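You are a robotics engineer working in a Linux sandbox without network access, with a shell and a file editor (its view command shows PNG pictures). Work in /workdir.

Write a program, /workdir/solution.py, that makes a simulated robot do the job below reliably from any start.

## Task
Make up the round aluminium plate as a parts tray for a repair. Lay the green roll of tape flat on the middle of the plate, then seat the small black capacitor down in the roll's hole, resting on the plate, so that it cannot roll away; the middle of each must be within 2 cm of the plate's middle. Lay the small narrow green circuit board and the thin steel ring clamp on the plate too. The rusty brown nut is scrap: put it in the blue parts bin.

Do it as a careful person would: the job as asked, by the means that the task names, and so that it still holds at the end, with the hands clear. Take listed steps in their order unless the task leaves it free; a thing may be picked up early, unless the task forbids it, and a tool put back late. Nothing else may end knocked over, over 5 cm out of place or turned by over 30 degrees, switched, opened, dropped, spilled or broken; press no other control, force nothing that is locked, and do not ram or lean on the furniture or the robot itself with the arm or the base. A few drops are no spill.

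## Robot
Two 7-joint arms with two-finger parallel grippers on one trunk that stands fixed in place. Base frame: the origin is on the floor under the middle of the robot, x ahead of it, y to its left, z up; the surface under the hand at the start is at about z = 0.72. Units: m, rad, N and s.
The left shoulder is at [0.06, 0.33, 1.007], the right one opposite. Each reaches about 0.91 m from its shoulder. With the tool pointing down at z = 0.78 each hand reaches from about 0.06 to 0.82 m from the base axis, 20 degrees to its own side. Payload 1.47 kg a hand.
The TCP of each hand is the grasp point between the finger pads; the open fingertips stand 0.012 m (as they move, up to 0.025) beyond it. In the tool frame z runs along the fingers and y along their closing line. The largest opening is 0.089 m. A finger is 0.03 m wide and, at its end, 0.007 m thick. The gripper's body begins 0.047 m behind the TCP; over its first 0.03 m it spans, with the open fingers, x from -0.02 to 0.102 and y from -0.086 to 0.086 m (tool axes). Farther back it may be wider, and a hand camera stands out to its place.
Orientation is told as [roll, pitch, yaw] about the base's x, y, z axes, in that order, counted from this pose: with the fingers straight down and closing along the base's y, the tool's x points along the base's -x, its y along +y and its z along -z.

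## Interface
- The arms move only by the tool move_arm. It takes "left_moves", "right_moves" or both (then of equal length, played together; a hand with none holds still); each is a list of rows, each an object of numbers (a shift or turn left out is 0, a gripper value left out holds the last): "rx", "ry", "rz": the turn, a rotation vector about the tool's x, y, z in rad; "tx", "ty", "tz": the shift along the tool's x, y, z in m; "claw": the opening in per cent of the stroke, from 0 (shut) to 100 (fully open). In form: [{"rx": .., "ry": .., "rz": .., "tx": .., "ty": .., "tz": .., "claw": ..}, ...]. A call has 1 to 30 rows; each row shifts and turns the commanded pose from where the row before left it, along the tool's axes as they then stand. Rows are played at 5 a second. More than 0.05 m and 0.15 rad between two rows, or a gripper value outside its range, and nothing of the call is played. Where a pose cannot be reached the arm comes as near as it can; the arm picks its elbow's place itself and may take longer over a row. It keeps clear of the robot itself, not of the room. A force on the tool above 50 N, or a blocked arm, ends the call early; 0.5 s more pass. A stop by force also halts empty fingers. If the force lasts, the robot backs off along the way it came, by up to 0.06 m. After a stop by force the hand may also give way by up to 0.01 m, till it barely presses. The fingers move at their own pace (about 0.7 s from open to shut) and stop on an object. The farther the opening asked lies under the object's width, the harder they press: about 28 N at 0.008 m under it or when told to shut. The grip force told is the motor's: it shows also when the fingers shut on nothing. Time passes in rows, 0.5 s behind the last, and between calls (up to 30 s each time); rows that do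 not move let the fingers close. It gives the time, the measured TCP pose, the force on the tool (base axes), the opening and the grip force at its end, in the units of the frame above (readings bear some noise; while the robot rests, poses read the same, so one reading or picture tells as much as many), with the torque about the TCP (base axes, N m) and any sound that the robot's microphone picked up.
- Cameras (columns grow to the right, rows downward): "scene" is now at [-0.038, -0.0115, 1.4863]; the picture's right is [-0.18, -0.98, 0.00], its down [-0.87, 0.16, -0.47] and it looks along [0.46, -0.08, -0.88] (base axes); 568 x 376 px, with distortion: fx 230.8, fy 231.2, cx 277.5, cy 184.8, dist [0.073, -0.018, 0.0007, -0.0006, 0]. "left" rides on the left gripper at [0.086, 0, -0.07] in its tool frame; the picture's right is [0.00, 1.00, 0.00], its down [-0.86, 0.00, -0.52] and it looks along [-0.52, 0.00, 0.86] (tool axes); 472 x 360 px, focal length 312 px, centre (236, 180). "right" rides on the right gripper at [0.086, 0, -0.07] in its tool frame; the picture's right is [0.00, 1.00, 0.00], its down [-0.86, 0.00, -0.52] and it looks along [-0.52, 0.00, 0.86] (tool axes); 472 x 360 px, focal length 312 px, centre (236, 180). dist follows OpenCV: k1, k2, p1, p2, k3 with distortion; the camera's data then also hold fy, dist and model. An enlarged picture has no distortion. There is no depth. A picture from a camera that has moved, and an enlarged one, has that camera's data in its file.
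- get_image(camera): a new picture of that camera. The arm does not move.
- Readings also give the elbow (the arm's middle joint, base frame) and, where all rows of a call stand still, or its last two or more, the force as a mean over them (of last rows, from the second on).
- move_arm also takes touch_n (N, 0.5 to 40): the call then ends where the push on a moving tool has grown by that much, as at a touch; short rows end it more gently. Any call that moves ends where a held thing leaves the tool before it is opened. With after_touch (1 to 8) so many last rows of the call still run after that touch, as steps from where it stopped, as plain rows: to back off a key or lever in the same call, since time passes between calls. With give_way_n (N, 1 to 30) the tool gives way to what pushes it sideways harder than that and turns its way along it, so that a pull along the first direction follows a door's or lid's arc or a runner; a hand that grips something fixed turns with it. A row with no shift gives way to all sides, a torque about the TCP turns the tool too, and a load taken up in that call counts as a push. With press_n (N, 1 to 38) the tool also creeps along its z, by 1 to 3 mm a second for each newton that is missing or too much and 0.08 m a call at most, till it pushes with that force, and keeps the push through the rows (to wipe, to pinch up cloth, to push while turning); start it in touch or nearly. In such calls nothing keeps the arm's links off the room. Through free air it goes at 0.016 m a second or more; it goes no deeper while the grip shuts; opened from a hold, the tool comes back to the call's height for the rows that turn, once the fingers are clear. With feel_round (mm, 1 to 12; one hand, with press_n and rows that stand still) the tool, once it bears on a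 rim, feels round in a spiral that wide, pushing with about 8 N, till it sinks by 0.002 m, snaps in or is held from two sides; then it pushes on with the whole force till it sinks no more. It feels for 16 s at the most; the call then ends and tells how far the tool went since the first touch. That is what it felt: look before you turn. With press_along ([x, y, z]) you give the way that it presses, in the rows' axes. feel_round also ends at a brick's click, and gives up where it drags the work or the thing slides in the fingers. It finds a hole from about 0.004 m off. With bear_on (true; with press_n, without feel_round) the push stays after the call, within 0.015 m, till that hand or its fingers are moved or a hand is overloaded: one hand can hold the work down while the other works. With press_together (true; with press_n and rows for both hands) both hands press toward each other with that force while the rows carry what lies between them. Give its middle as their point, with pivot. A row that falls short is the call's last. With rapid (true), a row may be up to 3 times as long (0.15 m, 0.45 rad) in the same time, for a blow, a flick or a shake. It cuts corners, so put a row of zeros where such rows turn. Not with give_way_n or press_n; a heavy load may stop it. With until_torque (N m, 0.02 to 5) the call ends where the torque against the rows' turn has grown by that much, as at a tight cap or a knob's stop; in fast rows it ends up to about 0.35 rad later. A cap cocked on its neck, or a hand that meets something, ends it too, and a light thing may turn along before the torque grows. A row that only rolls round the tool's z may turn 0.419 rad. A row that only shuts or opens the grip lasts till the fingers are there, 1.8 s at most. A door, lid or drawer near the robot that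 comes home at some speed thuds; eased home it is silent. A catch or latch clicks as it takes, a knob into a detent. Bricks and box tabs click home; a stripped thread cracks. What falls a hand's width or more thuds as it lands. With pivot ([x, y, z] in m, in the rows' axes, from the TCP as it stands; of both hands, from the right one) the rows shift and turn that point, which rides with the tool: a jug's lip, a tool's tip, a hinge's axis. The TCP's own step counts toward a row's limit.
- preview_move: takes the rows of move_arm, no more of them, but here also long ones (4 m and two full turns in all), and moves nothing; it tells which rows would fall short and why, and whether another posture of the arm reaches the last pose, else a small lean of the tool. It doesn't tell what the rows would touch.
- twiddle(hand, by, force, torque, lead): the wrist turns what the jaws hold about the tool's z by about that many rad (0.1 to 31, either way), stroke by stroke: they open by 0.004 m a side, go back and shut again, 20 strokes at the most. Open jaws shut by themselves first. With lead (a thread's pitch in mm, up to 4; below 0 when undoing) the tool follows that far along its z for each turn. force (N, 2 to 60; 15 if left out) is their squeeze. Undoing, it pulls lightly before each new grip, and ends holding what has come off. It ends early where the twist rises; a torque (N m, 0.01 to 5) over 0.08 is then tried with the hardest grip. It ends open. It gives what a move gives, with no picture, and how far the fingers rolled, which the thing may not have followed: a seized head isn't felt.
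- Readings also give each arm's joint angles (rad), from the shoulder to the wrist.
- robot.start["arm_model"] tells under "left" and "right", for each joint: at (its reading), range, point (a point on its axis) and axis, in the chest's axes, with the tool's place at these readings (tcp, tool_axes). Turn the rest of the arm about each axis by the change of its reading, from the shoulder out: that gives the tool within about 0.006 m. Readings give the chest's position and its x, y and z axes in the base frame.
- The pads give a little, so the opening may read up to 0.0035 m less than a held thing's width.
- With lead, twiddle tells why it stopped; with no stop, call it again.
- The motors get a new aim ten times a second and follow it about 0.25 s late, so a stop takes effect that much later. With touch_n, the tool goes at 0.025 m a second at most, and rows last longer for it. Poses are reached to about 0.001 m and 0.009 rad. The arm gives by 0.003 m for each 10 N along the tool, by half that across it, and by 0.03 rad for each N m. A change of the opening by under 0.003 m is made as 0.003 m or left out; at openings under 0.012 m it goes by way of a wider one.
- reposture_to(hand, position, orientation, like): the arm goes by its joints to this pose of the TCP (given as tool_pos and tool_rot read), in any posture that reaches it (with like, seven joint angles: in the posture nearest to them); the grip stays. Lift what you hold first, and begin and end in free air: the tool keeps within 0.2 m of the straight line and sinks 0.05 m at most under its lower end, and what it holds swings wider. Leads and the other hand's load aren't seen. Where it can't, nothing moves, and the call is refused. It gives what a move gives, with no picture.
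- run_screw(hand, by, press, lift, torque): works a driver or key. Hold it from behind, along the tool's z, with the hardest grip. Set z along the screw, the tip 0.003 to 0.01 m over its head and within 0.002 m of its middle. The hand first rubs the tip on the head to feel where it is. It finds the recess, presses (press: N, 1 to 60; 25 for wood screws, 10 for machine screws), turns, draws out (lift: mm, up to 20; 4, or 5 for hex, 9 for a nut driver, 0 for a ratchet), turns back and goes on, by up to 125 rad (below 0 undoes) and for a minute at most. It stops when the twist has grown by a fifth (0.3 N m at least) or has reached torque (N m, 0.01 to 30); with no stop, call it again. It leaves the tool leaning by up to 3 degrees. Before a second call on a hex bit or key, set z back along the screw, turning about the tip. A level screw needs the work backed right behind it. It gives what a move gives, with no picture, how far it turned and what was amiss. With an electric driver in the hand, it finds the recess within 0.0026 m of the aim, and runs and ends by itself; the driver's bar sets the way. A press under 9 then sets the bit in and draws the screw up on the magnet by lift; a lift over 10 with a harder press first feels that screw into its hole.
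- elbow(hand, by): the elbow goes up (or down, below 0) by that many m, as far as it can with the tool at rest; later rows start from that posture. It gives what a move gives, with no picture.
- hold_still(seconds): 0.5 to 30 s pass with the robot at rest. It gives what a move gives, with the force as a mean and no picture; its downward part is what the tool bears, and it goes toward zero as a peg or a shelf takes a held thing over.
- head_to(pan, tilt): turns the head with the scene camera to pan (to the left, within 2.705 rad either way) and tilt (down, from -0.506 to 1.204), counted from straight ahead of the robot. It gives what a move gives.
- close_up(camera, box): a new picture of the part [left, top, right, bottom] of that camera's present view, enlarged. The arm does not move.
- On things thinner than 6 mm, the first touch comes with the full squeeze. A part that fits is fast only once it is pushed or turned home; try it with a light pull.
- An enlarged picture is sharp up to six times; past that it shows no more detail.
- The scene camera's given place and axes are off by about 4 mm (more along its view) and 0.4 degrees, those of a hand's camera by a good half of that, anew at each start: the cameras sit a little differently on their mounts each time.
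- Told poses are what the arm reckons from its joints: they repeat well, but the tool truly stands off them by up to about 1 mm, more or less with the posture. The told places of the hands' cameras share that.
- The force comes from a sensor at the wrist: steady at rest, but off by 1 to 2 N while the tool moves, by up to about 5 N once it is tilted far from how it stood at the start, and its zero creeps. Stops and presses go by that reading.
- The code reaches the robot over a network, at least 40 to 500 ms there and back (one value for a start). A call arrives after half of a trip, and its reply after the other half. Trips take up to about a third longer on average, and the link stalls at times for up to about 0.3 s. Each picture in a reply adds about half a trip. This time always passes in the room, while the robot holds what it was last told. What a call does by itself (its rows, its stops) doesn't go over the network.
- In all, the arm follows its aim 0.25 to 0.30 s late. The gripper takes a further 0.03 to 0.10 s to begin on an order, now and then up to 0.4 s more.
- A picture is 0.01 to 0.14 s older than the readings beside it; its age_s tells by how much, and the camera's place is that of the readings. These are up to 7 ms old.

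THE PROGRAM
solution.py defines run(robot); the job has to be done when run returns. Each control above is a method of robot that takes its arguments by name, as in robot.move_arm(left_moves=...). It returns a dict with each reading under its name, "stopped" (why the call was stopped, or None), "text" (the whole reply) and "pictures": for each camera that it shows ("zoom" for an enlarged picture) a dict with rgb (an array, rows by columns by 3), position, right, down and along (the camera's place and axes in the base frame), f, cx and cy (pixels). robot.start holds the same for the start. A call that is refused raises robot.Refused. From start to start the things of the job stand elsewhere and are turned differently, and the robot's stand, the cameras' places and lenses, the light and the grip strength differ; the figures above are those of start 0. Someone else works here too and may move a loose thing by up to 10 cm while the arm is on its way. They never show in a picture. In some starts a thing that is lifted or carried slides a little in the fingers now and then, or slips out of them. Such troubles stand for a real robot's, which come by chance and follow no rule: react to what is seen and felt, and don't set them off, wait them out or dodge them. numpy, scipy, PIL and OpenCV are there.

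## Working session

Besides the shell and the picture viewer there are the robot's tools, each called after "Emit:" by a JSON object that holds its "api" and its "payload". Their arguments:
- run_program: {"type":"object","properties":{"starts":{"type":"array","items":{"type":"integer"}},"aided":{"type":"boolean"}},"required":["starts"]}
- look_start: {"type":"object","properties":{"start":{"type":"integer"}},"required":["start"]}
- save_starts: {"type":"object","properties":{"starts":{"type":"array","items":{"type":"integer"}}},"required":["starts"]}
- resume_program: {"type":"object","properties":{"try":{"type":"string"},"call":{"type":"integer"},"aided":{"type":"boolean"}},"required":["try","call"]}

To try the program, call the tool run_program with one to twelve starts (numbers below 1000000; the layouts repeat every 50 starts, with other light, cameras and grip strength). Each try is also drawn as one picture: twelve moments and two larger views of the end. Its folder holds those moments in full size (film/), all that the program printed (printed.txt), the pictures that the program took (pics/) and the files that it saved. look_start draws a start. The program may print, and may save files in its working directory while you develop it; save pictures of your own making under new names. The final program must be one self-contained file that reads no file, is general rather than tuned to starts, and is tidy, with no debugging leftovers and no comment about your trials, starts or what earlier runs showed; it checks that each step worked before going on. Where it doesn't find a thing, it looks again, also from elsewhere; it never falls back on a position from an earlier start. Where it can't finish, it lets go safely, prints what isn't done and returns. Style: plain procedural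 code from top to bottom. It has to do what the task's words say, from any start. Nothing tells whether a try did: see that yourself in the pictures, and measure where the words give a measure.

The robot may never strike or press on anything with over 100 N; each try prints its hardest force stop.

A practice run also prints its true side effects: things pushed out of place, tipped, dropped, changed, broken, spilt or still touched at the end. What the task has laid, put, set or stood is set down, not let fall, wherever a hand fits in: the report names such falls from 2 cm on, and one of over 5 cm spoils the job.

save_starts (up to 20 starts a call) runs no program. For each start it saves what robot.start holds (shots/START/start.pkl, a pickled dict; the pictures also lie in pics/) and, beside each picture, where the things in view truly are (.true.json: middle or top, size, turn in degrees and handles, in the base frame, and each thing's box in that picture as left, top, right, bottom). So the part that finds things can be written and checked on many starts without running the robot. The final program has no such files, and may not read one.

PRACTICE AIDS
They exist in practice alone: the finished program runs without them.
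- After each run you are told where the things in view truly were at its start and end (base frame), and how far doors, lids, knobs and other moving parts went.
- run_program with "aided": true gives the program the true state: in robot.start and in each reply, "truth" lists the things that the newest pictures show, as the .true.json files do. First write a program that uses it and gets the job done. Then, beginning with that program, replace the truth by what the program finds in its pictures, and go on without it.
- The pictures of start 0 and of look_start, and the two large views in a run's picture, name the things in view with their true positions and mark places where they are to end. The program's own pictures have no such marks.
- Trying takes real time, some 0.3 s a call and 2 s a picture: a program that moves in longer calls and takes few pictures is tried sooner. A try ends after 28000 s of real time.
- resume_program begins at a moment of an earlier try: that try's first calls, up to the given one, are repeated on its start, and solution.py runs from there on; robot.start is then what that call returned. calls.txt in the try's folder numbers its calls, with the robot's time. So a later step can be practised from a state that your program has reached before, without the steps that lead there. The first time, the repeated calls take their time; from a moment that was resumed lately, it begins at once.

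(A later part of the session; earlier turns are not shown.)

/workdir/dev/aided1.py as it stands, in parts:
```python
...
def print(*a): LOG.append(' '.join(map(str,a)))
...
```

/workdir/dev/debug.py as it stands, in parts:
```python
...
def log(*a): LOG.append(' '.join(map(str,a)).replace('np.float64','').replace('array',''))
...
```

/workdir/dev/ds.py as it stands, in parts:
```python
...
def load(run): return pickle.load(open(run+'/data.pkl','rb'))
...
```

```bash
cd /workdir && sed -n '/^tape try 2/,/^board try 1/p' runs/014_start0/log.txt | cut -c1-150 | head -30; echo ==== 29; sed -n '/^capacitor try 1/,/^board try 1/p' runs/014_start29/log.txt | cut -c1-220 | head -64
```

```text
tape try 2 t=83
    hover tape 0.78 e2.3 ('left', 'yaw -0.39 lean 0.00 cost 0.03 open 0.082 w 0.062')
    again tape 0.51 moved 2.5 mm 0.00
  floor 0.7363333333333333 0.7233663301929141 [0.269, 0.269, 0.377, 2.464, -0.237, 0.436, -2.69]
  measure plate e1.4
    hole black 0.00
  plate e1.4 {'tape': (0.85, 0.101, 'e1.5')} []
tape try 3 t=99
    hover tape 0.74 e3.0 ('left', 'yaw 0.13 lean 0.00 cost 0.08 open 0.082 w 0.062')
    again tape 0.55 moved 3.4 mm 0.00
  floor 0.7327333333333333 0.7236092795682262 [0.255, 0.276, 0.384, 2.471, -0.257, 0.424, -2.15]
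  measure plate e1.8
    hole black 0.00
  plate e1.8 {'tape': (0.85, 0.102, 'e1.5')} []
tape try 4 t=116
    hover tape 0.73 e2.8 ('left', 'yaw 0.65 lean 0.00 cost 0.13 open 0.082 w 0.062')
    again tape 0.56 moved 3.5 mm 0.00
  floor 0.7335333333333333 0.7236412024850001 [0.243, 0.269, 0.391, 2.478, -0.25, 0.431, -1.637]
  measure plate e1.0
    hole black 0.00
  plate e1.0 {'tape': (0.85, 0.101, 'e1.4')} []
tape try 5 t=132
    hover tape 0.75 e2.5 ('left', 'yaw 1.18 lean 0.00 cost 0.18 open 0.082 w 0.062')
    again tape 0.53 moved 4.1 mm 0.00
    hover tape 0.74 e2.6 ('left', 'yaw 1.18 lean 0.00 cost 0.18 open 0.082 w 0.062')
  floor 0.7364333333333333 0.7240094929211386 [0.234, 0.255, 0.407, 2.489, -0.241, 0.429, -1.117]
  measure plate e1.7
    hole black 0.00
  plate e1.7 {'tape': (0.85, 0.101, 'e1.2')} []
tape try 6 t=156
==== 29
capacitor try 1 t=81
    hover capacitor 0.82 e1.2 ('left', 'yaw 1.44 lean 0.00 cost 0.15 open 0.036 w 0.022')
    again capacitor 0.73 moved 0.5 mm 0.00
  floor 0.7204 0.72 [-0.185, 0.131, 0.236, 2.69, -0.101, 0.321, -1.552]
  width 0.0219 24.0 ahead 0.0004
  ## r 0.135
  ## dropped capacitor [0.41134994 0.16481946]
  !! LOST capacitor [0.411  0.1645 0.7858] None
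    (truth: capacitor moved [0.408, 0.305, 0.728] -> [0.365, 0.031, 0.73] tilt 171)
  measure plate e3.1
    hole black 0.00
  plate e3.1 {'tape': (0.99, 0.002, 'e2.9')} ['tape']
capacitor try 2 t=106
  search capacitor
    hover capacitor 0.51 e2.2 ('left', 'yaw 0.33 lean 0.00 cost 0.39 open 0.036 w 0.022')
    hover capacitor 0.54 e1.6 ('left', 'yaw 0.78 lean 0.00 cost 1.89 open 0.036 w 0.022')
    hover capacitor 0.56 e1.0 ('left', 'yaw 0.79 lean 0.00 cost 1.89 open 0.036 w 0.022')
    again capacitor 0.64 moved 0.3 mm 0.06
  floor 0.7411 0.722 [0.316, 0.272, 0.449, 2.407, -0.246, 0.496, -1.384]
  measure plate e2.3
    hole black 0.00
  plate e2.3 {'tape': (0.98, 0.002, 'e2.1')} ['tape']
capacitor try 3 t=130
    hover capacitor 0.56 e1.1 ('left', 'yaw 0.80 lean 0.00 cost 2.56 open 0.036 w 0.022')
    again capacitor 0.64 moved 0.6 mm 0.16
  floor 0.7411333333333333 0.722 [0.321, 0.276, 0.445, 2.4, -0.236, 0.501, -1.384]
  measure plate e2.3
    hole black 0.00
  plate e2.3 {'tape': (0.99, 0.001, 'e2.1')} ['tape']
capacitor try 4 t=141
    hover capacitor 0.71 e1.3 ('left', 'yaw 2.34 lean 0.00 cost 2.89 open 0.030 w 0.016')
    again capacitor 0.62 moved 0.6 mm 0.05
  floor 0.74116 0.722 [0.234, 0.267, 0.511, 2.421, -0.269, 0.504, 0.175]
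  measure plate e2.3
    hole black 0.00
  plate e2.3 {'tape': (0.99, 0.001, 'e1.7')} ['tape']
capacitor try 5 t=157
    hover capacitor 0.53 e1.0 ('left', 'yaw 2.54 lean 0.00 cost 2.59 open 0.030 w 0.016')
    hover capacitor 0.78 e1.6 ('left', 'yaw 2.34 lean 0.00 cost 3.37 open 0.030 w 0.016')
    again capacitor 0.63 moved 1.3 mm 0.10
  floor 0.7412066666666667 0.722 [0.403, 0.248, 0.353, 2.423, -0.18, 0.494, 0.101]
  measure plate e2.3
    hole black 0.00
  plate e2.3 {'tape': (0.98, 0.002, 'e2.4')} ['tape']
capacitor try 6 t=175
    hover capacitor 0.56 e0.5 ('left', 'yaw 0.80 lean 0.00 cost 2.94 open 0.036 w 0.022')
    again capacitor 0.65 moved 0.8 mm 0.16
  floor 0.74108 0.722 [0.527, 0.253, 0.255, 2.409, -0.154, 0.492, -1.426]
  measure plate e1.9
    hole black 0.00
  plate e1.9 {'tape': (0.99, 0.002, 'e1.9')} ['tape']
capacitor try 7 t=187
    hover capacitor 0.52 e1.7 ('left', 'yaw 0.45 lean 0.00 cost 2.29 open 0.036 w 0.022')
    again capacitor 0.55 moved 1.9 mm 0.31
    hover capacitor 0.54 e1.1 ('left', 'yaw 0.80 lean 0.00 cost 3.60 open 0.036 w 0.022')
    again capacitor 0.63 moved 1.1 mm 0.16
  floor 0.7412000000000001 0.722 [0.497, 0.257, 0.278, 2.405, -0.14, 0.492, -1.454]
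  measure plate e2.4
    hole black 0.00
  plate e2.4 {'tape': (0.99, 0.003, 'e2.0')} ['tape']
board try 1 t=203
```

```bash
cd /workdir && echo ==== 8; sed -n '/^board try 1/,/^clamp try 1/p' runs/014_start8/log.txt | cut -c1-150 | sed -n '6,26p'; echo ==== 30;  sed -n '/^board try 1/,/^nut try 1/p' runs/014_start30/log.txt | cut -c1-150 | grep -v "measure\|hole black\|again" | sed -n '5,22p;50,75p'; echo ==== 32; sed -n '/^clamp try 1/,/^nut try 1/p' runs/014_start32/log.txt | cut -c1-150 | grep -v "measure\|hole black" | sed -n '6,26p'
```

```text
==== 8
  ## r 0.147
  ## dropped board [ 0.54316774 -0.00911797]
  !! LOST board [ 0.5407 -0.0061  0.7798] None
    (truth: board moved [0.735, 0.034, 0.723] -> [0.57, 0.006, 0.723] tilt 180)
  measure plate e1.3
    hole black 0.64
  plate e1.3 {'tape': (0.98, 0.0, 'e0.7')} ['capacitor', 'tape']
board try 2 t=162
  search board
survey {}
  measure plate e0.9
    hole black 0.64
  plate e0.9 {'tape': (1.0, 0.001, 'e0.5')} ['capacitor', 'tape']
board try 3 t=208
  search board
survey {}
board try 7 t=241
  search board
survey {}
clamp try 1 t=270
==== 30
  ## r 0.155
  ## dropped board [0.54050318 0.01566931]
  !! LOST board [0.5412 0.0156 0.7796] None
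    (truth: board moved [0.661, 0.124, 0.723] -> [0.55, 0.018, 0.723] tilt 0)
  plate e2.4 {'tape': (0.99, 0.001, 'e0.6')} ['capacitor', 'tape']
board try 2 t=173
    hover board 0.96 e2.0 ('left', 'yaw 1.87 lean 0.00 cost 2.31 open 0.034 w 0.020')
    hover board 1.00 e2.2 ('left', 'yaw 1.86 lean 0.00 cost 2.12 open 0.034 w 0.020')
  floor 0.7359066666666666 0.72 [0.258, 0.684, 0.358, 1.751, -0.326, 0.763, -0.497]
  plate e2.2 {'tape': (0.99, 0.001, 'e1.4')} ['capacitor', 'tape']
board try 3 t=191
    hover board 1.00 e2.6 ('left', 'yaw 1.86 lean 0.00 cost 2.79 open 0.034 w 0.020')
  floor 0.7358666666666667 0.72 [0.279, 0.682, 0.33, 1.744, -0.29, 0.766, -0.525]
  plate e2.1 {'tape': (0.99, 0.002, 'e1.4')} ['capacitor', 'tape']
board try 4 t=207
    hover board 1.00 e2.5 ('left', 'yaw 1.86 lean 0.00 cost 3.44 open 0.034 w 0.020')
  floor 0.7357066666666666 0.72 [0.302, 0.672, 0.304, 1.756, -0.272, 0.749, -0.538]
  plate e2.4 {'tape': (0.99, 0.002, 'e1.0')} ['capacitor', 'tape']
  plate e2.7 {'tape': (0.99, 0.001, 'e1.1')} ['capacitor', 'tape']
clamp try 3 t=327
    hover clamp 0.45 e4.4 ('left', 'yaw 1.70 lean 0.00 cost 0.23 open 0.051 w 0.031')
  floor 0.7297123076923077 0.72 [0.518, 0.71, 0.11, 1.681, -0.113, 0.757, -0.752]
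  plate e2.4 {'tape': (0.99, 0.002, 'e1.0')} ['capacitor', 'tape']
clamp try 4 t=343
    hover clamp 0.73 e5.2 ('left', 'yaw 2.23 lean 0.00 cost 0.53 open 0.045 w 0.031')
  floor 0.7327930769230769 0.72 [0.557, 0.693, 0.065, 1.695, -0.059, 0.752, -0.265]
  plate e2.7 {'tape': (0.99, 0.002, 'e1.3')} ['capacitor', 'tape']
clamp try 5 t=359
    hover clamp 0.46 e4.1 ('left', 'yaw 0.13 lean 0.00 cost 1.11 open 0.055 w 0.031')
    hover clamp 0.41 e2.3 ('left', 'yaw 0.13 lean 0.00 cost 1.11 open 0.055 w 0.031')
    hover clamp 0.41 e6.2 ('left', 'yaw 0.13 lean 0.00 cost 0.84 open 0.057 w 0.031')
  floor 0.7253794444444445 0.72 [0.36, 0.787, 0.3, 1.595, -0.298, 0.808, -2.222]
  plate e2.9 {'tape': (0.99, 0.001, 'e1.1')} ['capacitor', 'tape']
clamp try 6 t=380
    hover clamp 0.42 e6.2 ('left', 'yaw 0.13 lean 0.00 cost 1.32 open 0.057 w 0.031')
    hover clamp 0.41 e1.9 ('left', 'yaw 0.13 lean 0.00 cost 1.61 open 0.055 w 0.031')
    hover clamp 0.41 e6.3 ('left', 'yaw 0.13 lean 0.00 cost 1.35 open 0.057 w 0.031')
  floor 0.7255427777777778 0.72 [0.339, 0.791, 0.325, 1.599, -0.316, 0.806, -2.217]
  plate e2.7 {'tape': (0.99, 0.002, 'e1.0')} ['capacitor', 'tape']
clamp try 7 t=401
    hover clamp 0.42 e2.3 ('left', 'yaw 0.13 lean 0.00 cost 2.11 open 0.055 w 0.031')
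    hover clamp 0.43 e6.3 ('left', 'yaw 0.13 lean 0.00 cost 1.86 open 0.057 w 0.031')
  floor 0.7252427777777778 0.72 [0.333, 0.796, 0.332, 1.592, -0.333, 0.812, -2.206]
  plate e2.6 {'tape': (1.0, 0.002, 'e1.4')} ['capacitor', 'tape']
==== 32
  ## r 0.118
  ## dropped clamp [0.41454527 0.05570166]
  !! LOST clamp [0.4126 0.056  0.7769] None
    (truth: clamp moved [0.518, 0.406, 0.722] -> [0.412, 0.052, 0.73] tilt 18)
  plate e0.6 {'tape': (0.99, 0.002, 'e0.6'), 'board': (1.0, 0.06, 'e0.8'), 'clamp': (0.76, 0.112, 'e1.0')} ['board', 'capacitor', 'tape']
clamp try 2 t=238
    hover clamp 0.66 e0.4 ('left', 'yaw -0.13 lean 0.00 cost 0.05 open 0.051 w 0.031')
    again clamp 0.62 moved 0.3 mm 0.00
  floor 0.7369992307692308 0.7267100614455712 [0.71, 0.311, -0.031, 2.332, 0.012, 0.501, -2.602]
    (truth: capacitor moved [0.338, -0.037, 0.73] -> [0.344, -0.032, 0.73] tilt 124)
  plate e0.7 {'tape': (1.0, 0.001, 'e0.9'), 'board': (1.0, 0.061, 'e0.8'), 'clamp': (0.75, 0.112, 'e0.9')} ['board', 'capacitor', 'tape']
clamp try 3 t=252
    hover clamp 0.72 e0.3 ('left', 'yaw 0.39 lean 0.00 cost 0.11 open 0.045 w 0.031')
    again clamp 0.69 moved 0.3 mm 0.00
  floor 0.73538 0.7268854572756432 [0.714, 0.314, -0.037, 2.33, 0.016, 0.497, -2.082]
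  width 0.0222 0.0 ahead 0.0004
  !! grip failed 0.0222 None
  !! LOST clamp [0.4087 0.051  0.7598] None
  plate e0.9 {'tape': (0.99, 0.002, 'e0.7'), 'board': (1.0, 0.06, 'e0.6'), 'clamp': (0.74, 0.112, 'e1.4')} ['board', 'capacitor', 'tape']
clamp try 4 t=272
    hover clamp 0.77 e0.6 ('left', 'yaw 0.92 lean 0.00 cost 0.16 open 0.050 w 0.031')
```

```bash
cd /workdir && sed -n '/^board try 1/,$p' runs/014_start29/log.txt | cut -c1-330 | grep -v "measure\|hole black" | grep -n -B7 -A5 "plate moved\|force" | head -60; python3 - <<'EOF'
import pickle
for s,n in ((8,'board'),(30,'clamp'),(30,'board'),(29,'capacitor')):
    D=pickle.load(open('/workdir/runs/014_start%d/data.pkl'%s,'rb')); L=open('/workdir/runs/014_start%d/log.txt'%s).read().splitlines()
    k=[i for i,l in enumerate(L) if '## dropped '+n in l][0]
    print(s,n,L[k+2],[(i,d['camera'][0]) for i,d in enumerate(D) if d['at']>k and n in [m for m,_ in d['found']]][:8])
EOF
```

```text
26-    again board 0.75 moved 1.1 mm 0.01
27-  floor 0.7204 0.72 [0.59, 0.675, -0.164, 1.815, 0.166, 0.663, -2.875]
28-  width 0.0068 1.4 ahead -0.0083
29-  !! grip failed 0.0068 None
30-  !! LOST board [0.5768 0.0872 0.7516] None
31-   MOVE left [0.576 0.088 0.772] -0.06 -0.0 got [0.5754 0.088  0.7666] -0.06 -0.005 None [0.59, 0.606, -0.166, 1.822, 0.143, 0.721, -2.859]
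32-    (truth: tape moved [0.41, 0.03, 0.731] -> [0.402, 0.023, 0.731] tilt 0)
33:    (truth: plate moved [0.407, 0.031, 0.729] -> [0.398, 0.022, 0.729] tilt 0)
34-    (truth: board moved [0.569, 0.088, 0.723] -> [0.558, 0.083, 0.723] tilt 0)
35-  plate e1.2 {'tape': (0.99, 0.005, 'e1.8')} ['tape']
36-board try 5 t=281
37-    hover board 0.83 e1.3 ('left', 'yaw -0.14 lean 0.00 cost 0.97 open 0.043 w 0.020')
38-    hover board 0.80 e0.7 ('left', 'yaw -0.14 lean 0.00 cost 1.05 open 0.043 w 0.020')
--
41-  width 0.0201 22.4 ahead -0.0069
42-   MOVE left [0.416 0.091 0.779] -0.14 0.0 got [0.431  0.0942 0.7865] -0.12 -0.032 None [0.489, 0.208, 0.079, 2.386, -0.054, 0.518, -2.651]
43-   MOVE left [0.415 0.091 0.779] -0.12 -0.03 got [0.4287 0.0947 0.7867] -0.09 -0.047 None [0.496, 0.195, 0.073, 2.409, -0.061, 0.494, -2.613]
44-   MOVE left [0.411 0.091 0.779] -0.08 -0.05 got [0.4284 0.0954 0.7876] -0.05 -0.08 None [0.499, 0.182, 0.07, 2.436, -0.099, 0.452, -2.538]
45-   MOVE left [0.407 0.092 0.779] -0.02 -0.1 got [0.4264 0.0968 0.7889] 0.02 -0.138 None [0.531, 0.157, 0.044, 2.484, -0.194, 0.387, -2.374]
46-  lower board touch 38.0 mm 0.0201
47-    (truth: tape moved [0.402, 0.023, 0.731] -> [0.235, -0.032, 0.733] tilt 3)
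48:    (truth: plate moved [0.398, 0.022, 0.729] -> [0.305, -0.003, 0.729] tilt 0)
49-    (truth: capacitor moved [0.357, 0.03, 0.73] -> [0.235, -0.081, 0.733] tilt 115)
50-    (truth: board moved [0.558, 0.083, 0.723] -> [0.45, 0.113, 0.723] tilt 0)
51-  plate e2.9 {'tape': (0.98, 0.077, 'e1.6')} []
52-tape try 3 t=316
53-    hover tape 0.86 e0.9 ('left', 'yaw -0.79 lean 0.00 cost 0.03 open 0.082 w 0.062')
8 board     (truth: board moved [0.735, 0.034, 0.723] -> [0.57, 0.006, 0.723] tilt 180) [(33, 'l'), (34, 'l'), (35, 'l'), (37, 's'), (38, 's'), (39, 's'), (40, 's'), (41, 's')]
30 clamp     (truth: clamp moved [0.75, 0.105, 0.722] -> [0.553, -0.02, 0.735] tilt 25) [(67, 'l'), (68, 'l'), (71, 'l'), (72, 'l'), (75, 'l'), (76, 'l'), (77, 'l'), (79, 'l')]
30 board     (truth: board moved [0.661, 0.124, 0.723] -> [0.55, 0.018, 0.723] tilt 0) [(34, 'l'), (35, 'l'), (36, 'l'), (39, 'l'), (40, 'l'), (43, 'l'), (44, 'l'), (47, 'l')]
29 capacitor     (truth: capacitor moved [0.408, 0.305, 0.728] -> [0.365, 0.031, 0.73] tilt 171) [(25, 'l'), (26, 'l'), (27, 'l'), (28, 'l'), (29, 'l'), (33, 'l'), (37, 'l'), (41, 'l')]
```

```bash
cd /workdir && ls && wc -l dev/*.py && cat dev/job.py
```

```text
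build.py
dev
lay.py
mont.py
odd.py
old
pics
runs
shots
show_starts.py
solution.py
start0
v
  166 dev/aided1.py
   50 dev/base.py
   45 dev/cal.py
   29 dev/cal2.py
   15 dev/crops.py
   30 dev/debug.py
   11 dev/ds.py
   27 dev/e1.py
   32 dev/e2.py
   19 dev/e3.py
   47 dev/ev.py
   30 dev/ev2.py
   23 dev/evp.py
   72 dev/faults.py
   12 dev/feas.py
  551 dev/job.py
   18 dev/kin.py
   21 dev/margins.py
  198 dev/motion.py
   19 dev/nutev.py
    9 dev/rep.py
   16 dev/rep2.py
   11 dev/show.py
  289 dev/vision.py
   30 dev/vw.py
 1770 total


# ---------------------------------------------------------------- keeping track of things
PARTS = ("tape", "capacitor", "board", "clamp", "nut")
BENCH_VIEWS = [(x, y) for y in (0.02, 0.4) for x in (0.3, 0.52, 0.74)]
SWEEP = [("left", (0.36, 0.45)), ("left", (0.6, 0.35)), ("left", (0.36, 0.15)), ("left", (0.68, 0.08)),
         ("right", (0.42, -0.05)), ("right", (0.42, -0.35))]


def update(name, pictures, centre=None, half=0.55):
    """Note the likeliest place of a thing in these pictures; False if they do not show it."""
    found = [f for picture in pictures for f in find_in(picture, name, centre, half)]
    found = [f for f in found if f["xy"][0] > 0.1 and min(apart(f["xy"], s) for s in SHOULDER.values()) < 0.89]
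    doubt = lambda f: sum(0.3 for other, xy in state["vain"] if other == name and apart(xy, f["xy"]) < 0.02)
    if found:
        state["things"][name] = max(found, key=lambda f: f["score"] + 0.3 * f["bare"] + 0.02 * (f["shape"] == name) - doubt(f))
    return bool(found)


def survey(robot, names):
    """Look over the bench with the head, both hands out of the way; also map the bulky things at the rear."""
    for hand in sorted(state["out"]):
        park(robot, hand)
    photo(robot, "scene")
    pictures = [zoom(robot, "scene", at((0.43, -0.15), TABLE), 1.0)]
    for name in {"plate", "bin"} & set(names):
        update(name, pictures)
    pictures += [zoom(robot, "scene", at(xy, TABLE), 0.52) for xy in BENCH_VIEWS]
    for name in set(names) - {"plate", "bin"}:
        update(name, pictures)
    rear = plan_view(zoom(robot, "scene", at((0.75, 0.2), TABLE), 1.2), TABLE, np.array([0.8, 0.15]), np.array([0.3, 0.6]), 0.004)
    black = ((rear["dark"] > 0.9) & (np.abs(rear["warm"]) < 0.3)).astype(np.float32)
    bulky = cv2.dilate(cv2.erode(black, np.ones((5, 5))), np.ones((11, 11)))
    state["rear"] = dict(rear, bulky=cv2.GaussianBlur(bulky, (0, 0), 2.5))
    cv2.imwrite('bulky.png', (np.hstack([rear['dark'], state['rear']['bulky']]) * 255).astype(np.uint8))  #DBG
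    log('survey', {n: (t['xy'].round(3), round(t['score'], 2), err(n)) for n, t in state['things'].items() if n in names})  #DBG


def overlook(robot, xy, height, hand=None):
    """Look down on xy from high up; returns the hand that did and its picture, or None."""
    poses = []
    for side in [hand] if hand else SIDE:
        for turn in (0.6, 1.5, 2.4):
            for lean in (0.35, 0.2, 0.0, -0.2):
                yaw = bearing(side, xy) + SIDE[side] * turn
                eye, view = axes(yaw, lean) @ CAMERA_PLACE, axes(yaw, lean) @ CAMERA_VIEW
                position = at(xy - eye[:2] + view[:2] * (height + eye[2]) / view[2], TABLE + height)
                if in_reach(side, position, yaw, lean):
                    cost = 0.1 * turn - lean + (0.0 if side in state["out"] else 0.5 - 0.05 * SIDE[side])
                    poses.append((cost, side, position, yaw, lean))
    for _, side, position, yaw, lean in sorted(poses, key=lambda pose: pose[0])[:2]:
        if state["out"] == {side}:
            rise(robot, side, TABLE + 0.15)
        if travel(robot, side, position, yaw, lean):
            return side, photo(robot, side)
    return None


def search(robot, name):
    """Find a thing that is not where it was: from above that place, from the head, then along the bench."""
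    log('  search', name)  #DBG
    lost = state["things"].pop(name, None)
    places = [(None, lost["xy"])] if lost else []
    for hand, xy in places + [("head", None)] + SWEEP:
        if hand == "head":
            survey(robot, [name])
        else:
            looked = overlook(robot, np.array(xy), 0.2 if name == "clamp" else 0.3, hand)
            if looked:
                update(name, [looked[1]])
        if name in state["things"]:
            return True
    return False


def follow(robot, name):
    """See from the head whether someone has moved the plate or the bin, and if so go by its new place."""
    old = state["things"][name]
    update(name, [zoom(robot, "scene", at(old["xy"], TABLE + 0.03), 0.8)], old["xy"], 0.32)
    shift = state["things"][name]["xy"] - old["xy"]
    if np.linalg.norm(shift) < 0.04:
        state["things"][name] = old
        return False
    log('  !! follow', name, shift)  #DBG
    for part in state["done"] - {"nut"} if name == "plate" else ():
        state["things"][part]["xy"] = state["things"][part]["xy"] + shift
    return True


def discs(name):
    """A thing's footprint as discs (middle, radius)."""
    thing = state["things"][name]
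    if name == "board":
        return [(thing["xy"] + along * unit(thing["yaw"]), 0.012) for along in np.linspace(-0.034, 0.034, 7)]
    if name == "clamp":
        return [(thing["xy"], 0.016), (thing["xy"] + 0.018 * unit(thing["yaw"]), 0.006)]
    return [(thing["xy"], {"tape": TAPE_RADIUS, "plate": PLATE_RADIUS}.get(name, 0.0125))]


def overlap(points, names, margin):
    """How far the points reach into the footprints of the named things, widened by a margin."""
    depths = [radius + margin - np.linalg.norm(points - middle, axis=-1).min()
              for name in names if name in state["things"] for middle, radius in discs(name)]
    return max(depths + [0.0])


def lies_on_plate(name):
    """Whether all of a part lies inside the plate's rim, and not on another part."""
    middles = np.array([middle for middle, _ in discs(name)])
    inside = np.linalg.norm(middles - state["things"]["plate"]["xy"], axis=1).max() < PLATE_RADIUS - 0.03
    return inside and overlap(middles, state["done"] - {name, "nut"}, 0.006) == 0


def capacitor_in_hole(picture):
    """Whether the tape's hole, seen from above, shows something black and not just the bright plate."""
    tape = state["things"]["tape"]
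    view = plan_view(picture, tape["floor"] + 0.012, tape["xy"], 0.1)
    points = tape["xy"] + np.array([p for p in grid(0.013, 0.001) if np.hypot(*p) < 0.013])
    black = (sample(view, "dark", points) > 0.75) & (sample(view, "warm", points) < 0.14)
    log('    hole black %.2f' % black.mean())  #DBG
    return black.mean() > 0.15


def measure(robot, name):
    """Measure the plate or the bin from straight above; returns the hand that looked and its picture, or None."""
    for _ in range(4):
        if name not in state["things"] and not search(robot, name):
            return None
        expected = state["things"][name]["xy"]
        looked = overlook(robot, expected, 0.3) if name == "plate" else overlook(robot, expected, 0.36, "right")
        if not (looked and update(name, [looked[1]], expected, 0.35)):
            search(robot, name)
        elif apart(state["things"][name]["xy"], expected) < 0.04:
            log('  measure', name, err(name))  #DBG
            return looked
    return None


def inspect_plate(robot):
    """See what lies on the plate, and note which steps hold."""
    things, done = state["things"], state["done"]
    looked = measure(robot, "plate")
    done &= {"nut"}
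    if looked is None:
        return
    middle = things["plate"]["xy"]
    picture = zoom(robot, looked[0], at(middle, TABLE), 0.32)
    shown = [name for name in ("tape", "board", "clamp") if update(name, [picture], middle, 0.16)]
    if "tape" in shown and apart(things["tape"]["xy"], middle) < 0.008:
        done.add("tape")
    if "tape" in shown and apart(things["tape"]["xy"], middle) < 0.11 and capacitor_in_hole(picture):
        things["capacitor"] = dict(things["tape"], shape="capacitor")
        done.add("capacitor")
    for name in ("board", "clamp"):
        if name in shown and lies_on_plate(name):
            done.add(name)
    log('  plate', err('plate'), {n: (round(things[n]['score'], 2), round(apart(things[n]['xy'], middle), 3), err(n)) for n in shown}, sorted(done))  #DBG


def inspect_bin(robot):
    """See whether the nut lies on the bin's blue floor."""
    looked = measure(robot, "bin")
    if looked is None:
        return
    the_bin = state["things"]["bin"]
    view = plan_view(looked[1], TABLE + 0.01, the_bin["xy"], 0.2)
    ground = np.array([the_bin["xy"] + u * unit(the_bin["yaw"]) + v * unit(the_bin["yaw"] + np.pi / 2)
                       for u, v in grid(0.096, 0.002) if abs(v) < 0.058])
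    other_colour = (sample(view, "blue", ground) < 0.2) & (sample(view, "seen", ground) > 0.5)
    log('  bin', err('bin'), 'area mm2', other_colour.sum() * 4)  #DBG
    if other_colour.sum() * 0.002 ** 2 > 0.0001:
        state["done"].add("nut")


# ---------------------------------------------------------------- picking up
# The ways to pinch each shape: yaw of the hand against the shape's, width, height of the part,
# height of the fingertips over the ground, how far askew the fingers may close, and a cost.
# The capacitor is held high, so that it reaches into the tape's hole when the fingers rest on the tape.
GRIPS = {
    "tape": [(0.0, 0.062, 0.010, 0.003, 0.0, 0.0)],
    "capacitor": [(np.pi / 2, 0.022, 0.012, 0.007, 0.0, 0.0), (0.0, 0.016, 0.008, 0.003, 0.0, 0.9)],
    "board": [(0.0, 0.020, 0.006, 0.0005, 1.05, 0.0)],
    "clamp": [(0.0, 0.031, 0.002, 0.0003, 0.0, 0.0)],
    "nut": [(np.pi / 6, 0.021, 0.007, 0.001, 0.0, 0.0)],
    "upright nut": [(np.pi / 2, 0.012, 0.012, 0.003, 0.0, 0.0), (0.0, 0.024, 0.012, 0.003, 0.0, 0.6)],
}
HAND_HULL = np.array([(x, y, z) for x, half, z in ((0.115, 0.025, -0.05), (0.02, 0.086, -0.05), (-0.03, 0.07, -0.06),
                                                  (-0.05, 0.04, -0.13), (-0.05, 0.04, -0.22)) for y in (-half, half)])
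HOVER = 0.09


def finger_marks(xy, yaw, opening):
    """Where the two fingers come down."""
    return np.array([xy + along * unit(yaw) + side * (opening / 2 + out) * unit(yaw + np.pi / 2)
                     for along in (-FINGER_HALF, 0, FINGER_HALF) for side in (1, -1) for out in (0.0, 0.009)])


def crowding(position, yaw, lean):
    """A cost for the body of the hand coming near the bin or the bulky things at the rear."""
    hull = position + HAND_HULL @ axes(yaw, lean).T
    cost = 1.5 * (sample(state["rear"], "bulky", hull[:, :2]) * sample(state["rear"], "seen", hull[:, :2])).max()
    the_bin = state["things"].get("bin")
    if the_bin is not None:
        flat = (hull[:, :2] - the_bin["xy"]) @ np.c_[unit(the_bin["yaw"]), unit(the_bin["yaw"] + np.pi / 2)]
        outside = np.c_[np.abs(flat) - BIN_SIZE[:2] / 2, hull[:, 2] - TABLE - BIN_SIZE[2]]
        cost += 150 * max(0.0, 0.025 - outside.max(1).min())
    return cost


def grasps(name, hand):
    """All the ways in which a hand could take a part where it lies, each with a cost."""
    part = state["things"][name]
    period = SHAPES[part["shape"]][1]
    others = [other for other in PARTS + ("plate",) if not overlap(part["xy"], [other], 0.006)]
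    for turn, width, height, clear, most_skew, cost in GRIPS[part["shape"]]:
        square = part["yaw"] + turn
        for yaw in yaws_for(hand, part["xy"], square, np.pi / 24):
            skew = abs(wrap(yaw - square, period)) if period else 0.0
            lug = abs(np.sin(yaw - square)) if name == "clamp" else 0.0
            for shift in (0.0, 0.007, -0.007) if skew < most_skew + 0.01 else ():
                xy = part["xy"] + shift * unit(yaw)
                for lean in np.arange(0.0, 0.95, 0.05):
                    slope = max(np.tan(lean), 1e-3)
                    inset = min(FINGER_HALF, 0.5 * (height - clear) * (1 / slope - slope))
                    corner = axes(yaw, lean) @ [-FINGER_HALF, 0, tip_length(width)]
                    position = at(xy + inset * unit(yaw), part["floor"] + clear) - corner
                    if in_reach(hand, position, yaw, lean) and in_reach(hand, position + [0, 0, HOVER], yaw, lean):
                        break
                else:
                    continue
                wrist = twist(hand, xy, yaw)
                across = width / np.cos(skew) + min(2 * FINGER_HALF, height * (1 / slope + slope)) * np.tan(skew)
                opening = across + 0.012 * lug + (0.02 if name == "tape" else 0.014)
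                if opening > STROKE + 0.004 or (lean > 0.3 and wrist > 1.5 and (hand == "right" or wrist < 2.85)):
                    continue
                marks = finger_marks(xy, yaw, opening)
                clutter = (sample(part["view"], "seen", marks) - sample(part["view"], "bare", marks)).mean()
                failures = sum(apart(place, part["xy"]) < 0.01 and abs(wrap(yaw - tried, np.pi)) < 0.4 for place, tried in state["failed"])
                price = (cost + 2 * skew + 2 * lean + 0.1 * wrist + max(0.0, lug - 0.5) + 60 * abs(shift) + 1.5 * clutter
                         + 150 * overlap(marks, others, 0.003) + crowding(position, yaw, lean) + 0.5 * failures)
                yield {"name": name, "hand": hand, "position": position, "yaw": yaw, "lean": lean, "width": width,
                       "clear": clear, "opening": min(opening, STROKE), "cost": price}


def choose_grasp(name, last=None):
    """The best grasp, with a liking for the last one chosen. Only the right hand reaches the bin."""
    liking = {"left": 5.0, "right": 0.0} if name == "nut" else {"left": 0.0, "right": 0.3}
    change = lambda g: 0.0 if last is None else 0.5 if g["hand"] != last["hand"] else 0.3 * min(1.5, abs(g["yaw"] - last["yaw"]))
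    options = [grasp for hand in SIDE for grasp in grasps(name, hand)]
    if name == "nut" and any(g["hand"] == "left" and g["lean"] < 0.2 for g in options):
        options = [g for g in options if g["lean"] < (0.2 if g["hand"] == "left" else 0.01)]
    return min(options, key=lambda g: g["cost"] + liking[g["hand"]] + change(g), default=None)


def drift(robot, hand, part):
    """Look at a part again from close by; how far off it seems, or None if it no longer lies as it did."""
    new = fit(plan_view(photo(robot, hand), part["floor"], part["xy"], 0.07), part["shape"], part["xy"], part["floor"])
    period = SHAPES[part["shape"]][1]
    turned = abs(wrap(new["yaw"] - part["yaw"], period)) if period else 0.0
    log('    again', part['shape'], '%.2f' % new['score'], 'moved %.1f mm %.2f' % (1000 * apart(new["xy"], part["xy"]), turned))  #DBG
    return new["xy"] - part["xy"] if new["score"] > 0.25 and apart(new["xy"], part["xy"]) < 0.004 and turned < 0.3 else None


def approach(robot, name):
    """Bring open fingers just over a part that is seen to lie still; returns the grasp, or None."""
    grasp, doubted = None, None
    for _ in range(8):
        if name not in state["things"] and not search(robot, name):
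            return None
        hover = choose_grasp(name, grasp)
        if hover is None:
            log('  no grasp', state['things'][name]['xy'])  #DBG
            state["vain"].append((name, state["things"][name]["xy"]))
            search(robot, name)
            continue
        hand, expected = hover["hand"], state["things"][name]["xy"]
        if not travel(robot, hand, hover["position"] + [0, 0, HOVER], hover["yaw"], hover["lean"]):
            state["failed"].append((expected, hover["yaw"]))
            continue
        if not update(name, [photo(robot, hand)], expected, 0.2):
            state["failed"].append((expected, hover["yaw"]))
            state["vain"].append((name, expected))
            if not search(robot, name):
                return None
            continue
        grasp = choose_grasp(name, hover)
        log('    hover', name, '%.2f' % state['things'][name]['score'], err(name), grasp and (grasp['hand'], 'yaw %.2f lean %.2f cost %.2f open %.3f w %.3f' % (grasp['yaw'], grasp['lean'], grasp['cost'], grasp['opening'], grasp['width'])))  #DBG
        if not grasp or grasp["hand"] != hand or apart(grasp["position"], hover["position"]) > 0.03 or abs(grasp["yaw"] - hover["yaw"]) > 0.35:
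            continue
        part = state["things"][name]
        low = at(grasp["position"], part["floor"] + 0.027 + tip_depth(grasp["opening"], grasp["lean"]))
        if not move(robot, hand, low, grasp["yaw"], grasp["lean"], grasp["opening"]):
            continue
        # The close look can be fooled by reflections; a part seen twice in the same place from above lies still.
        shift = np.zeros(2) if doubted and apart(doubted["xy"], part["xy"]) < 0.002 else drift(robot, hand, part)
        if shift is not None:
            grasp["position"][:2] += shift / 2
            return dict(grasp, xy=part["xy"] + shift / 2)
        doubted = part
    return None


def holds(hold):
    return opening_of(hold["hand"]) > hold["width"] - 0.0065


def pick(robot, name):
    """Pinch a part and lift it a little; returns the hold, or None."""
    hold = approach(robot, name)
    if hold is None:
        return None
    hand, lean, part = hold["hand"], hold["lean"], state["things"][name]
    touch = feel_down(robot, hand, hold["position"], part["floor"] + tip_depth(hold["opening"], lean))
    floor = part["floor"] if touch is None else touch - tip_depth(opening_of(hand), lean)
    log('  floor', floor, part['floor'], state['reading'][hand + '_joint angles'])  #DBG
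    if floor < part["floor"] + (0.004 if part["floor"] == TABLE else 0.009):
        move(robot, hand, at(hold["position"], floor + hold["clear"] + tip_depth(hold["width"], lean)))
        state["hold"] = hold
        set_fingers(robot, hand, hold["width"] - 0.009)
        position = tool_pose(hand)[0]
        hold["hang"] = position[2] - min(floor, part["floor"] + 0.001)
        hold["ahead"] = (hold["xy"] - position[:2]) @ unit(hold["yaw"])
        # Tape that is near the middle with the capacitor in it is barely lifted, so that it takes the capacitor along.
        slide = name == "tape" and "capacitor" in state["done"] and apart(part["xy"], state["things"]["plate"]["xy"]) < 0.05
        hold["level"] = floor + 0.004 if slide else max(TABLE + 0.033, floor + 0.02)
        log('  width', opening_of(hand), state['reading'][hand + '_grasp_force'], 'ahead %.4f' % hold['ahead'])  #DBG
        if holds(hold) and opening_of(hand) < hold["width"] + 0.008:
            if move(robot, hand, at(position, hold["level"] + hold["hang"]), step=0.01) and holds(hold):
                return hold
        log('  !! grip failed', opening_of(hand), state['reading']['stopped'])  #DBG
        let_go(robot)
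    state["failed"].append((part["xy"], hold["yaw"]))
    rise(robot, hand, TABLE + 0.1)
    return None


# ---------------------------------------------------------------- setting down
def tcp_over(hold, xy, yaw, level):
    """Where the TCP stands when the held part is over xy with its underside at this level."""
    return at(xy - hold["ahead"] * unit(yaw), level + hold["hang"])


def carry(robot, hold, xy, yaw, level=None):
    goal = tcp_over(hold, xy, yaw, level or hold["level"])
    return move(robot, hold["hand"], goal, yaw, step=0.02 if hold["name"] == "capacitor" else 0.03) and holds(hold)


def lower(robot, hold, xy, floor):
    """Lower the held part onto xy; True if it came to rest at that height."""
    goal = tcp_over(hold, xy, tool_pose(hold["hand"])[1], floor)
    touch = feel_down(robot, hold["hand"], goal, goal[2])
    log('  lower', hold['name'], 'touch %s mm' % (touch and round(1000 * (touch - goal[2]), 1)), opening_of(hold['hand']))  #DBG
    hold["resting"] = touch is not None
    return touch is not None and touch < goal[2] + 0.0045 and holds(hold)


def let_go(robot):
    """Open the fingers, first setting down what they still hold in the air, and draw the hand up."""
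    hold = state.pop("hold", None)
    if hold is None:
        return
    hand, name = hold["hand"], hold["name"]
    position, yaw, _, _ = tool_pose(hand)
    xy = position[:2] + hold.get("ahead", 0.0) * unit(yaw)
    if not holds(hold): log('  !! LOST', name, position, state['reading']['stopped'])  #DBG
    if holds(hold) and "hang" in hold and not hold.get("resting"):
        lower(robot, hold, xy, floor_at(xy))
    set_fingers(robot, hand, max(hold["width"], opening_of(hand)) + (0.016 if name == "tape" else 0.009))
    rise(robot, hand, tool_pose(hand)[0][2] + 0.02, step=0.007)
    rise(robot, hand, TABLE + (0.19 if passes_bin(position, position) else 0.1))
    state["things"][name] = dict(state["things"][name], xy=xy, floor=floor_at(xy))


def choose_place(hold):
    """Where on the plate the held part goes, and the hand's yaw there; None if out of reach."""
    name, hand, things = hold["name"], hold["hand"], state["things"]
    middle, (here, yaw_now, _, _) = things["plate"]["xy"], tool_pose(hand)
    others = [other for other in PARTS if other != name]
    places = []
    for yaw in yaws_for(hand, middle, yaw_now, np.pi / 12):
        if name in ("tape", "capacitor"):
            spots = [middle if name == "tape" else things["tape"]["xy"]]
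        else:
            out = 0.07 * unit(yaw + np.pi / 2) if name == "board" else 0.068 * unit(yaw)
            spots = [middle + out, middle - out]
        for xy in spots:
            position = tcp_over(hold, xy, yaw, floor_at(xy))
            if not all(in_reach(hand, position + [0, 0, up], yaw, hold["lean"]) for up in (0.0, 0.06)):
                continue
            cost = 0.2 * abs(yaw - yaw_now) + crowding(position, yaw, hold["lean"])
            if name != "capacitor":
                cost += 50 * overlap(finger_marks(xy, yaw, hold["width"] + 0.012), others, 0.006)
            if name in ("board", "clamp"):
                body = xy + np.outer(np.linspace(-1, 1, 5) * (0.035 if name == "board" else 0.012), unit(yaw))
                cost += 100 * overlap(body, others, 0.022) + 8 * overlap(np.linspace(here[:2], xy, 30), ["tape"], 0.02)
            places.append((cost, xy, yaw))
    return min(places, key=lambda place: place[0])[1:] if places else None


def aim_at_hole(robot, hand):
    """With the capacitor over the tape, see where the tape truly is; True if it is right below."""
    old = state["things"]["tape"]["xy"]
    picture = photo(robot, hand)
    if not update("tape", [picture], old, 0.1):
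        log('    tape not seen')  #DBG
        update("tape", [zoom(robot, "scene", at(old, TABLE), 0.45)], old, 0.16)
        return False
    log('    hole %.2f' % state['things']['tape']['score'], 'off %.1f' % (1000 * apart(state["things"]["tape"]["xy"], old)), err('tape'))  #DBG
    return apart(state["things"]["tape"]["xy"], old) < 0.004


def lay_on_plate(robot, name):
    """Pick a part, set it down in its place on the plate, and inspect the plate."""
    hold = pick(robot, name)
    nudges = [0.0, 0.007, -0.007] if name == "capacitor" else [0.0]
    for attempt in range(7 if hold else 0):
        place = choose_place(hold)
        if place is None:
            break
        xy, yaw = place
        hold["resting"] = False
        if not carry(robot, hold, xy, yaw):
            if holds(hold):
                continue
            break
        if name == "capacitor":
            if not aim_at_hole(robot, hold["hand"]):
                continue
            xy = state["things"]["tape"]["xy"]
        elif attempt == 0 and follow(robot, "plate"):
            continue
        floor = floor_at(xy) + (TAPE_HEIGHT - hold["clear"] if name == "capacitor" else 0.0)
        # A capacitor that has slid in the fingers may catch on the tape: then try a little to either side.
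        if lower(robot, hold, xy + nudges.pop(0) * unit(yaw), floor) or not holds(hold) or not nudges:
            break
        rise(robot, hold["hand"], hold["level"] + hold["hang"])
        hold["resting"] = False
    let_go(robot)
    inspect_plate(robot)


def pass_to_right_hand(robot, hold):
    """Set the nut down on a bare stretch of bench that the right hand reaches."""
    middle = state["things"]["plate"]["xy"]
    view = plan_view(zoom(robot, "scene", at(middle + [0, 0.15], TABLE), 0.8), TABLE, middle, 0.4, 0.002)
    ring = np.concatenate([circle(radius, 0)[:, :2] for radius in (0.0, 0.02, 0.04, 0.06)])
    spots = [xy for xy in middle + grid(0.3, 0.015) if apart(xy, middle) > PLATE_RADIUS + 0.04 and xy[1] > middle[1]
             and all(0.27 < apart(xy, shoulder) < 0.66 for shoulder in SHOULDER.values())]
    if spots:
        xy = max(spots, key=lambda p: sample(view, "bare", p + ring).mean() - 0.2 * abs(p[0] - middle[0]) - 0.2 * apart(p, middle))
        yaw = min(yaws_for(hold["hand"], xy, hold["yaw"], 0.2), key=lambda a: abs(a - hold["yaw"]))
        log('  relay', xy, sample(view, "bare", xy + ring).mean())  #DBG
        if carry(robot, hold, xy, yaw):
            lower(robot, hold, xy, TABLE)
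    let_go(robot)


def last_low_point(start):
    """The point on the plate where the nut, coming from start, rises to the bin without passing over the parts."""
    middle, goal = state["things"]["plate"]["xy"], state["things"]["bin"]["xy"]
    points = [middle + 0.1 * unit(turn) for turn in TURNS if apart(middle + 0.1 * unit(turn), goal) > 0.27]
    way = lambda point: np.r_[np.linspace(start, point, 30), np.linspace(point, goal, 30)]
    return min(points, key=lambda point: 4 * overlap(way(point), ["tape"], 0.03) + overlap(way(point), ["board", "clamp"], 0.02)
               + 0.3 * apart(point, goal), default=start)


def put_in_bin(robot, hold):
    """Carry the nut low till near the bin, over its wall, and down to its floor."""
    hand, over = hold["hand"], TABLE + BIN_SIZE[2] + 0.025
    for attempt in range(4):
        the_bin = state["things"]["bin"]
        yaws = yaws_for(hand, the_bin["xy"], the_bin["yaw"], np.pi)
        reaches = lambda a: in_reach(hand, tcp_over(hold, the_bin["xy"] + 0.035 * unit(a), a, over), a, hold["lean"])
        yaw = min(yaws, key=lambda a: abs(a - tool_pose(hand)[1]) + 10 * (not reaches(a)))
        xy = the_bin["xy"] + 0.035 * unit(yaw)
        here = tool_pose(hand)[0][:2]
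        hold["resting"] = False
        if attempt == 0 and apart(here, the_bin["xy"]) > 0.38:
            carry(robot, hold, last_low_point(here), yaw)
        if not (holds(hold) and rise(robot, hand, over + hold["hang"]) and holds(hold) and carry(robot, hold, xy, yaw, over)):
            if holds(hold):
                continue
            break
        if attempt == 0 and follow(robot, "bin"):
            continue
        seen = fit(plan_view(photo(robot, hand), TABLE + BIN_SIZE[2], the_bin["xy"], 0.2, 0.0015), "bin", the_bin["xy"], TABLE)
        log('    bin held %.2f' % seen['score'], (1000 * (seen['xy'] - the_bin['xy'])).round(1), round(wrap(seen['yaw'] - the_bin['yaw'], np.pi), 2))  #DBG
        if seen["score"] > 0.25 and abs((seen["xy"] - the_bin["xy"]) @ unit(yaw + np.pi / 2)) > 0.007:
            state["things"]["bin"] = seen
        elif lower(robot, hold, xy, TABLE + 0.004) or not holds(hold):
            break
    let_go(robot)


def scrap_nut(robot):
    hold = pick(robot, "nut")
    if hold and hold["hand"] == "left":
        pass_to_right_hand(robot, hold)
    elif hold:
        put_in_bin(robot, hold)
        inspect_bin(robot)


# ---------------------------------------------------------------- the job
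STEPS = {"tape": "the tape is not on the middle of the plate", "capacitor": "the capacitor is not in the tape's hole",
         "board": "the circuit board is not on the plate", "clamp": "the ring clamp is not on the plate",
         "nut": "the nut is not in the bin"}
TRIES = 7


def do_job(robot):
    things, done = state["things"], state["done"]
    for hand in ("right", "left"):
        park(robot, hand)
    state["reading"] = robot.head_to(pan=0.15, tilt=1.0)
    survey(robot, ("plate", "bin") + PARTS)
    measure(robot, "bin")
    inspect_plate(robot)
    tries = dict.fromkeys(PARTS, TRIES)
    while "plate" in things:
        possible = {"capacitor": "tape" in done, "nut": "bin" in things}
        waiting = [name for name in PARTS if name not in done and tries[name] > 0 and possible.get(name, True)]
        if not waiting:
            return
        name = waiting[0]
        tries[name] -= 1
        log(name, 'try', TRIES - tries[name], 't=%.0f' % state['reading']['time_s'])  #DBG
        if name not in things and not search(robot, name):
            tries[name] = min(tries[name] - 2, 1)
        elif name != "nut":
            lay_on_plate(robot, name)
        else:
            scrap_nut(robot)
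            if "nut" in done or tries["nut"] <= 0:
                inspect_plate(robot)


def run(robot):
    state.clear()
    state.update(reading=robot.start, things={}, done=set(), out=set(), frames={}, vain=[], failed=[],
                 mounts={hand: (0.15, np.zeros(3)) for hand in SIDE})
    try:
        do_job(robot)
    except robot.Refused as refusal:
        print("The robot refused a call:", refusal)
    let_go(robot)
    for hand in sorted(state["out"]):
        park(robot, hand)
    for name, complaint in STEPS.items():
        if name not in state["done"]:
            print("Not done:", complaint)
```

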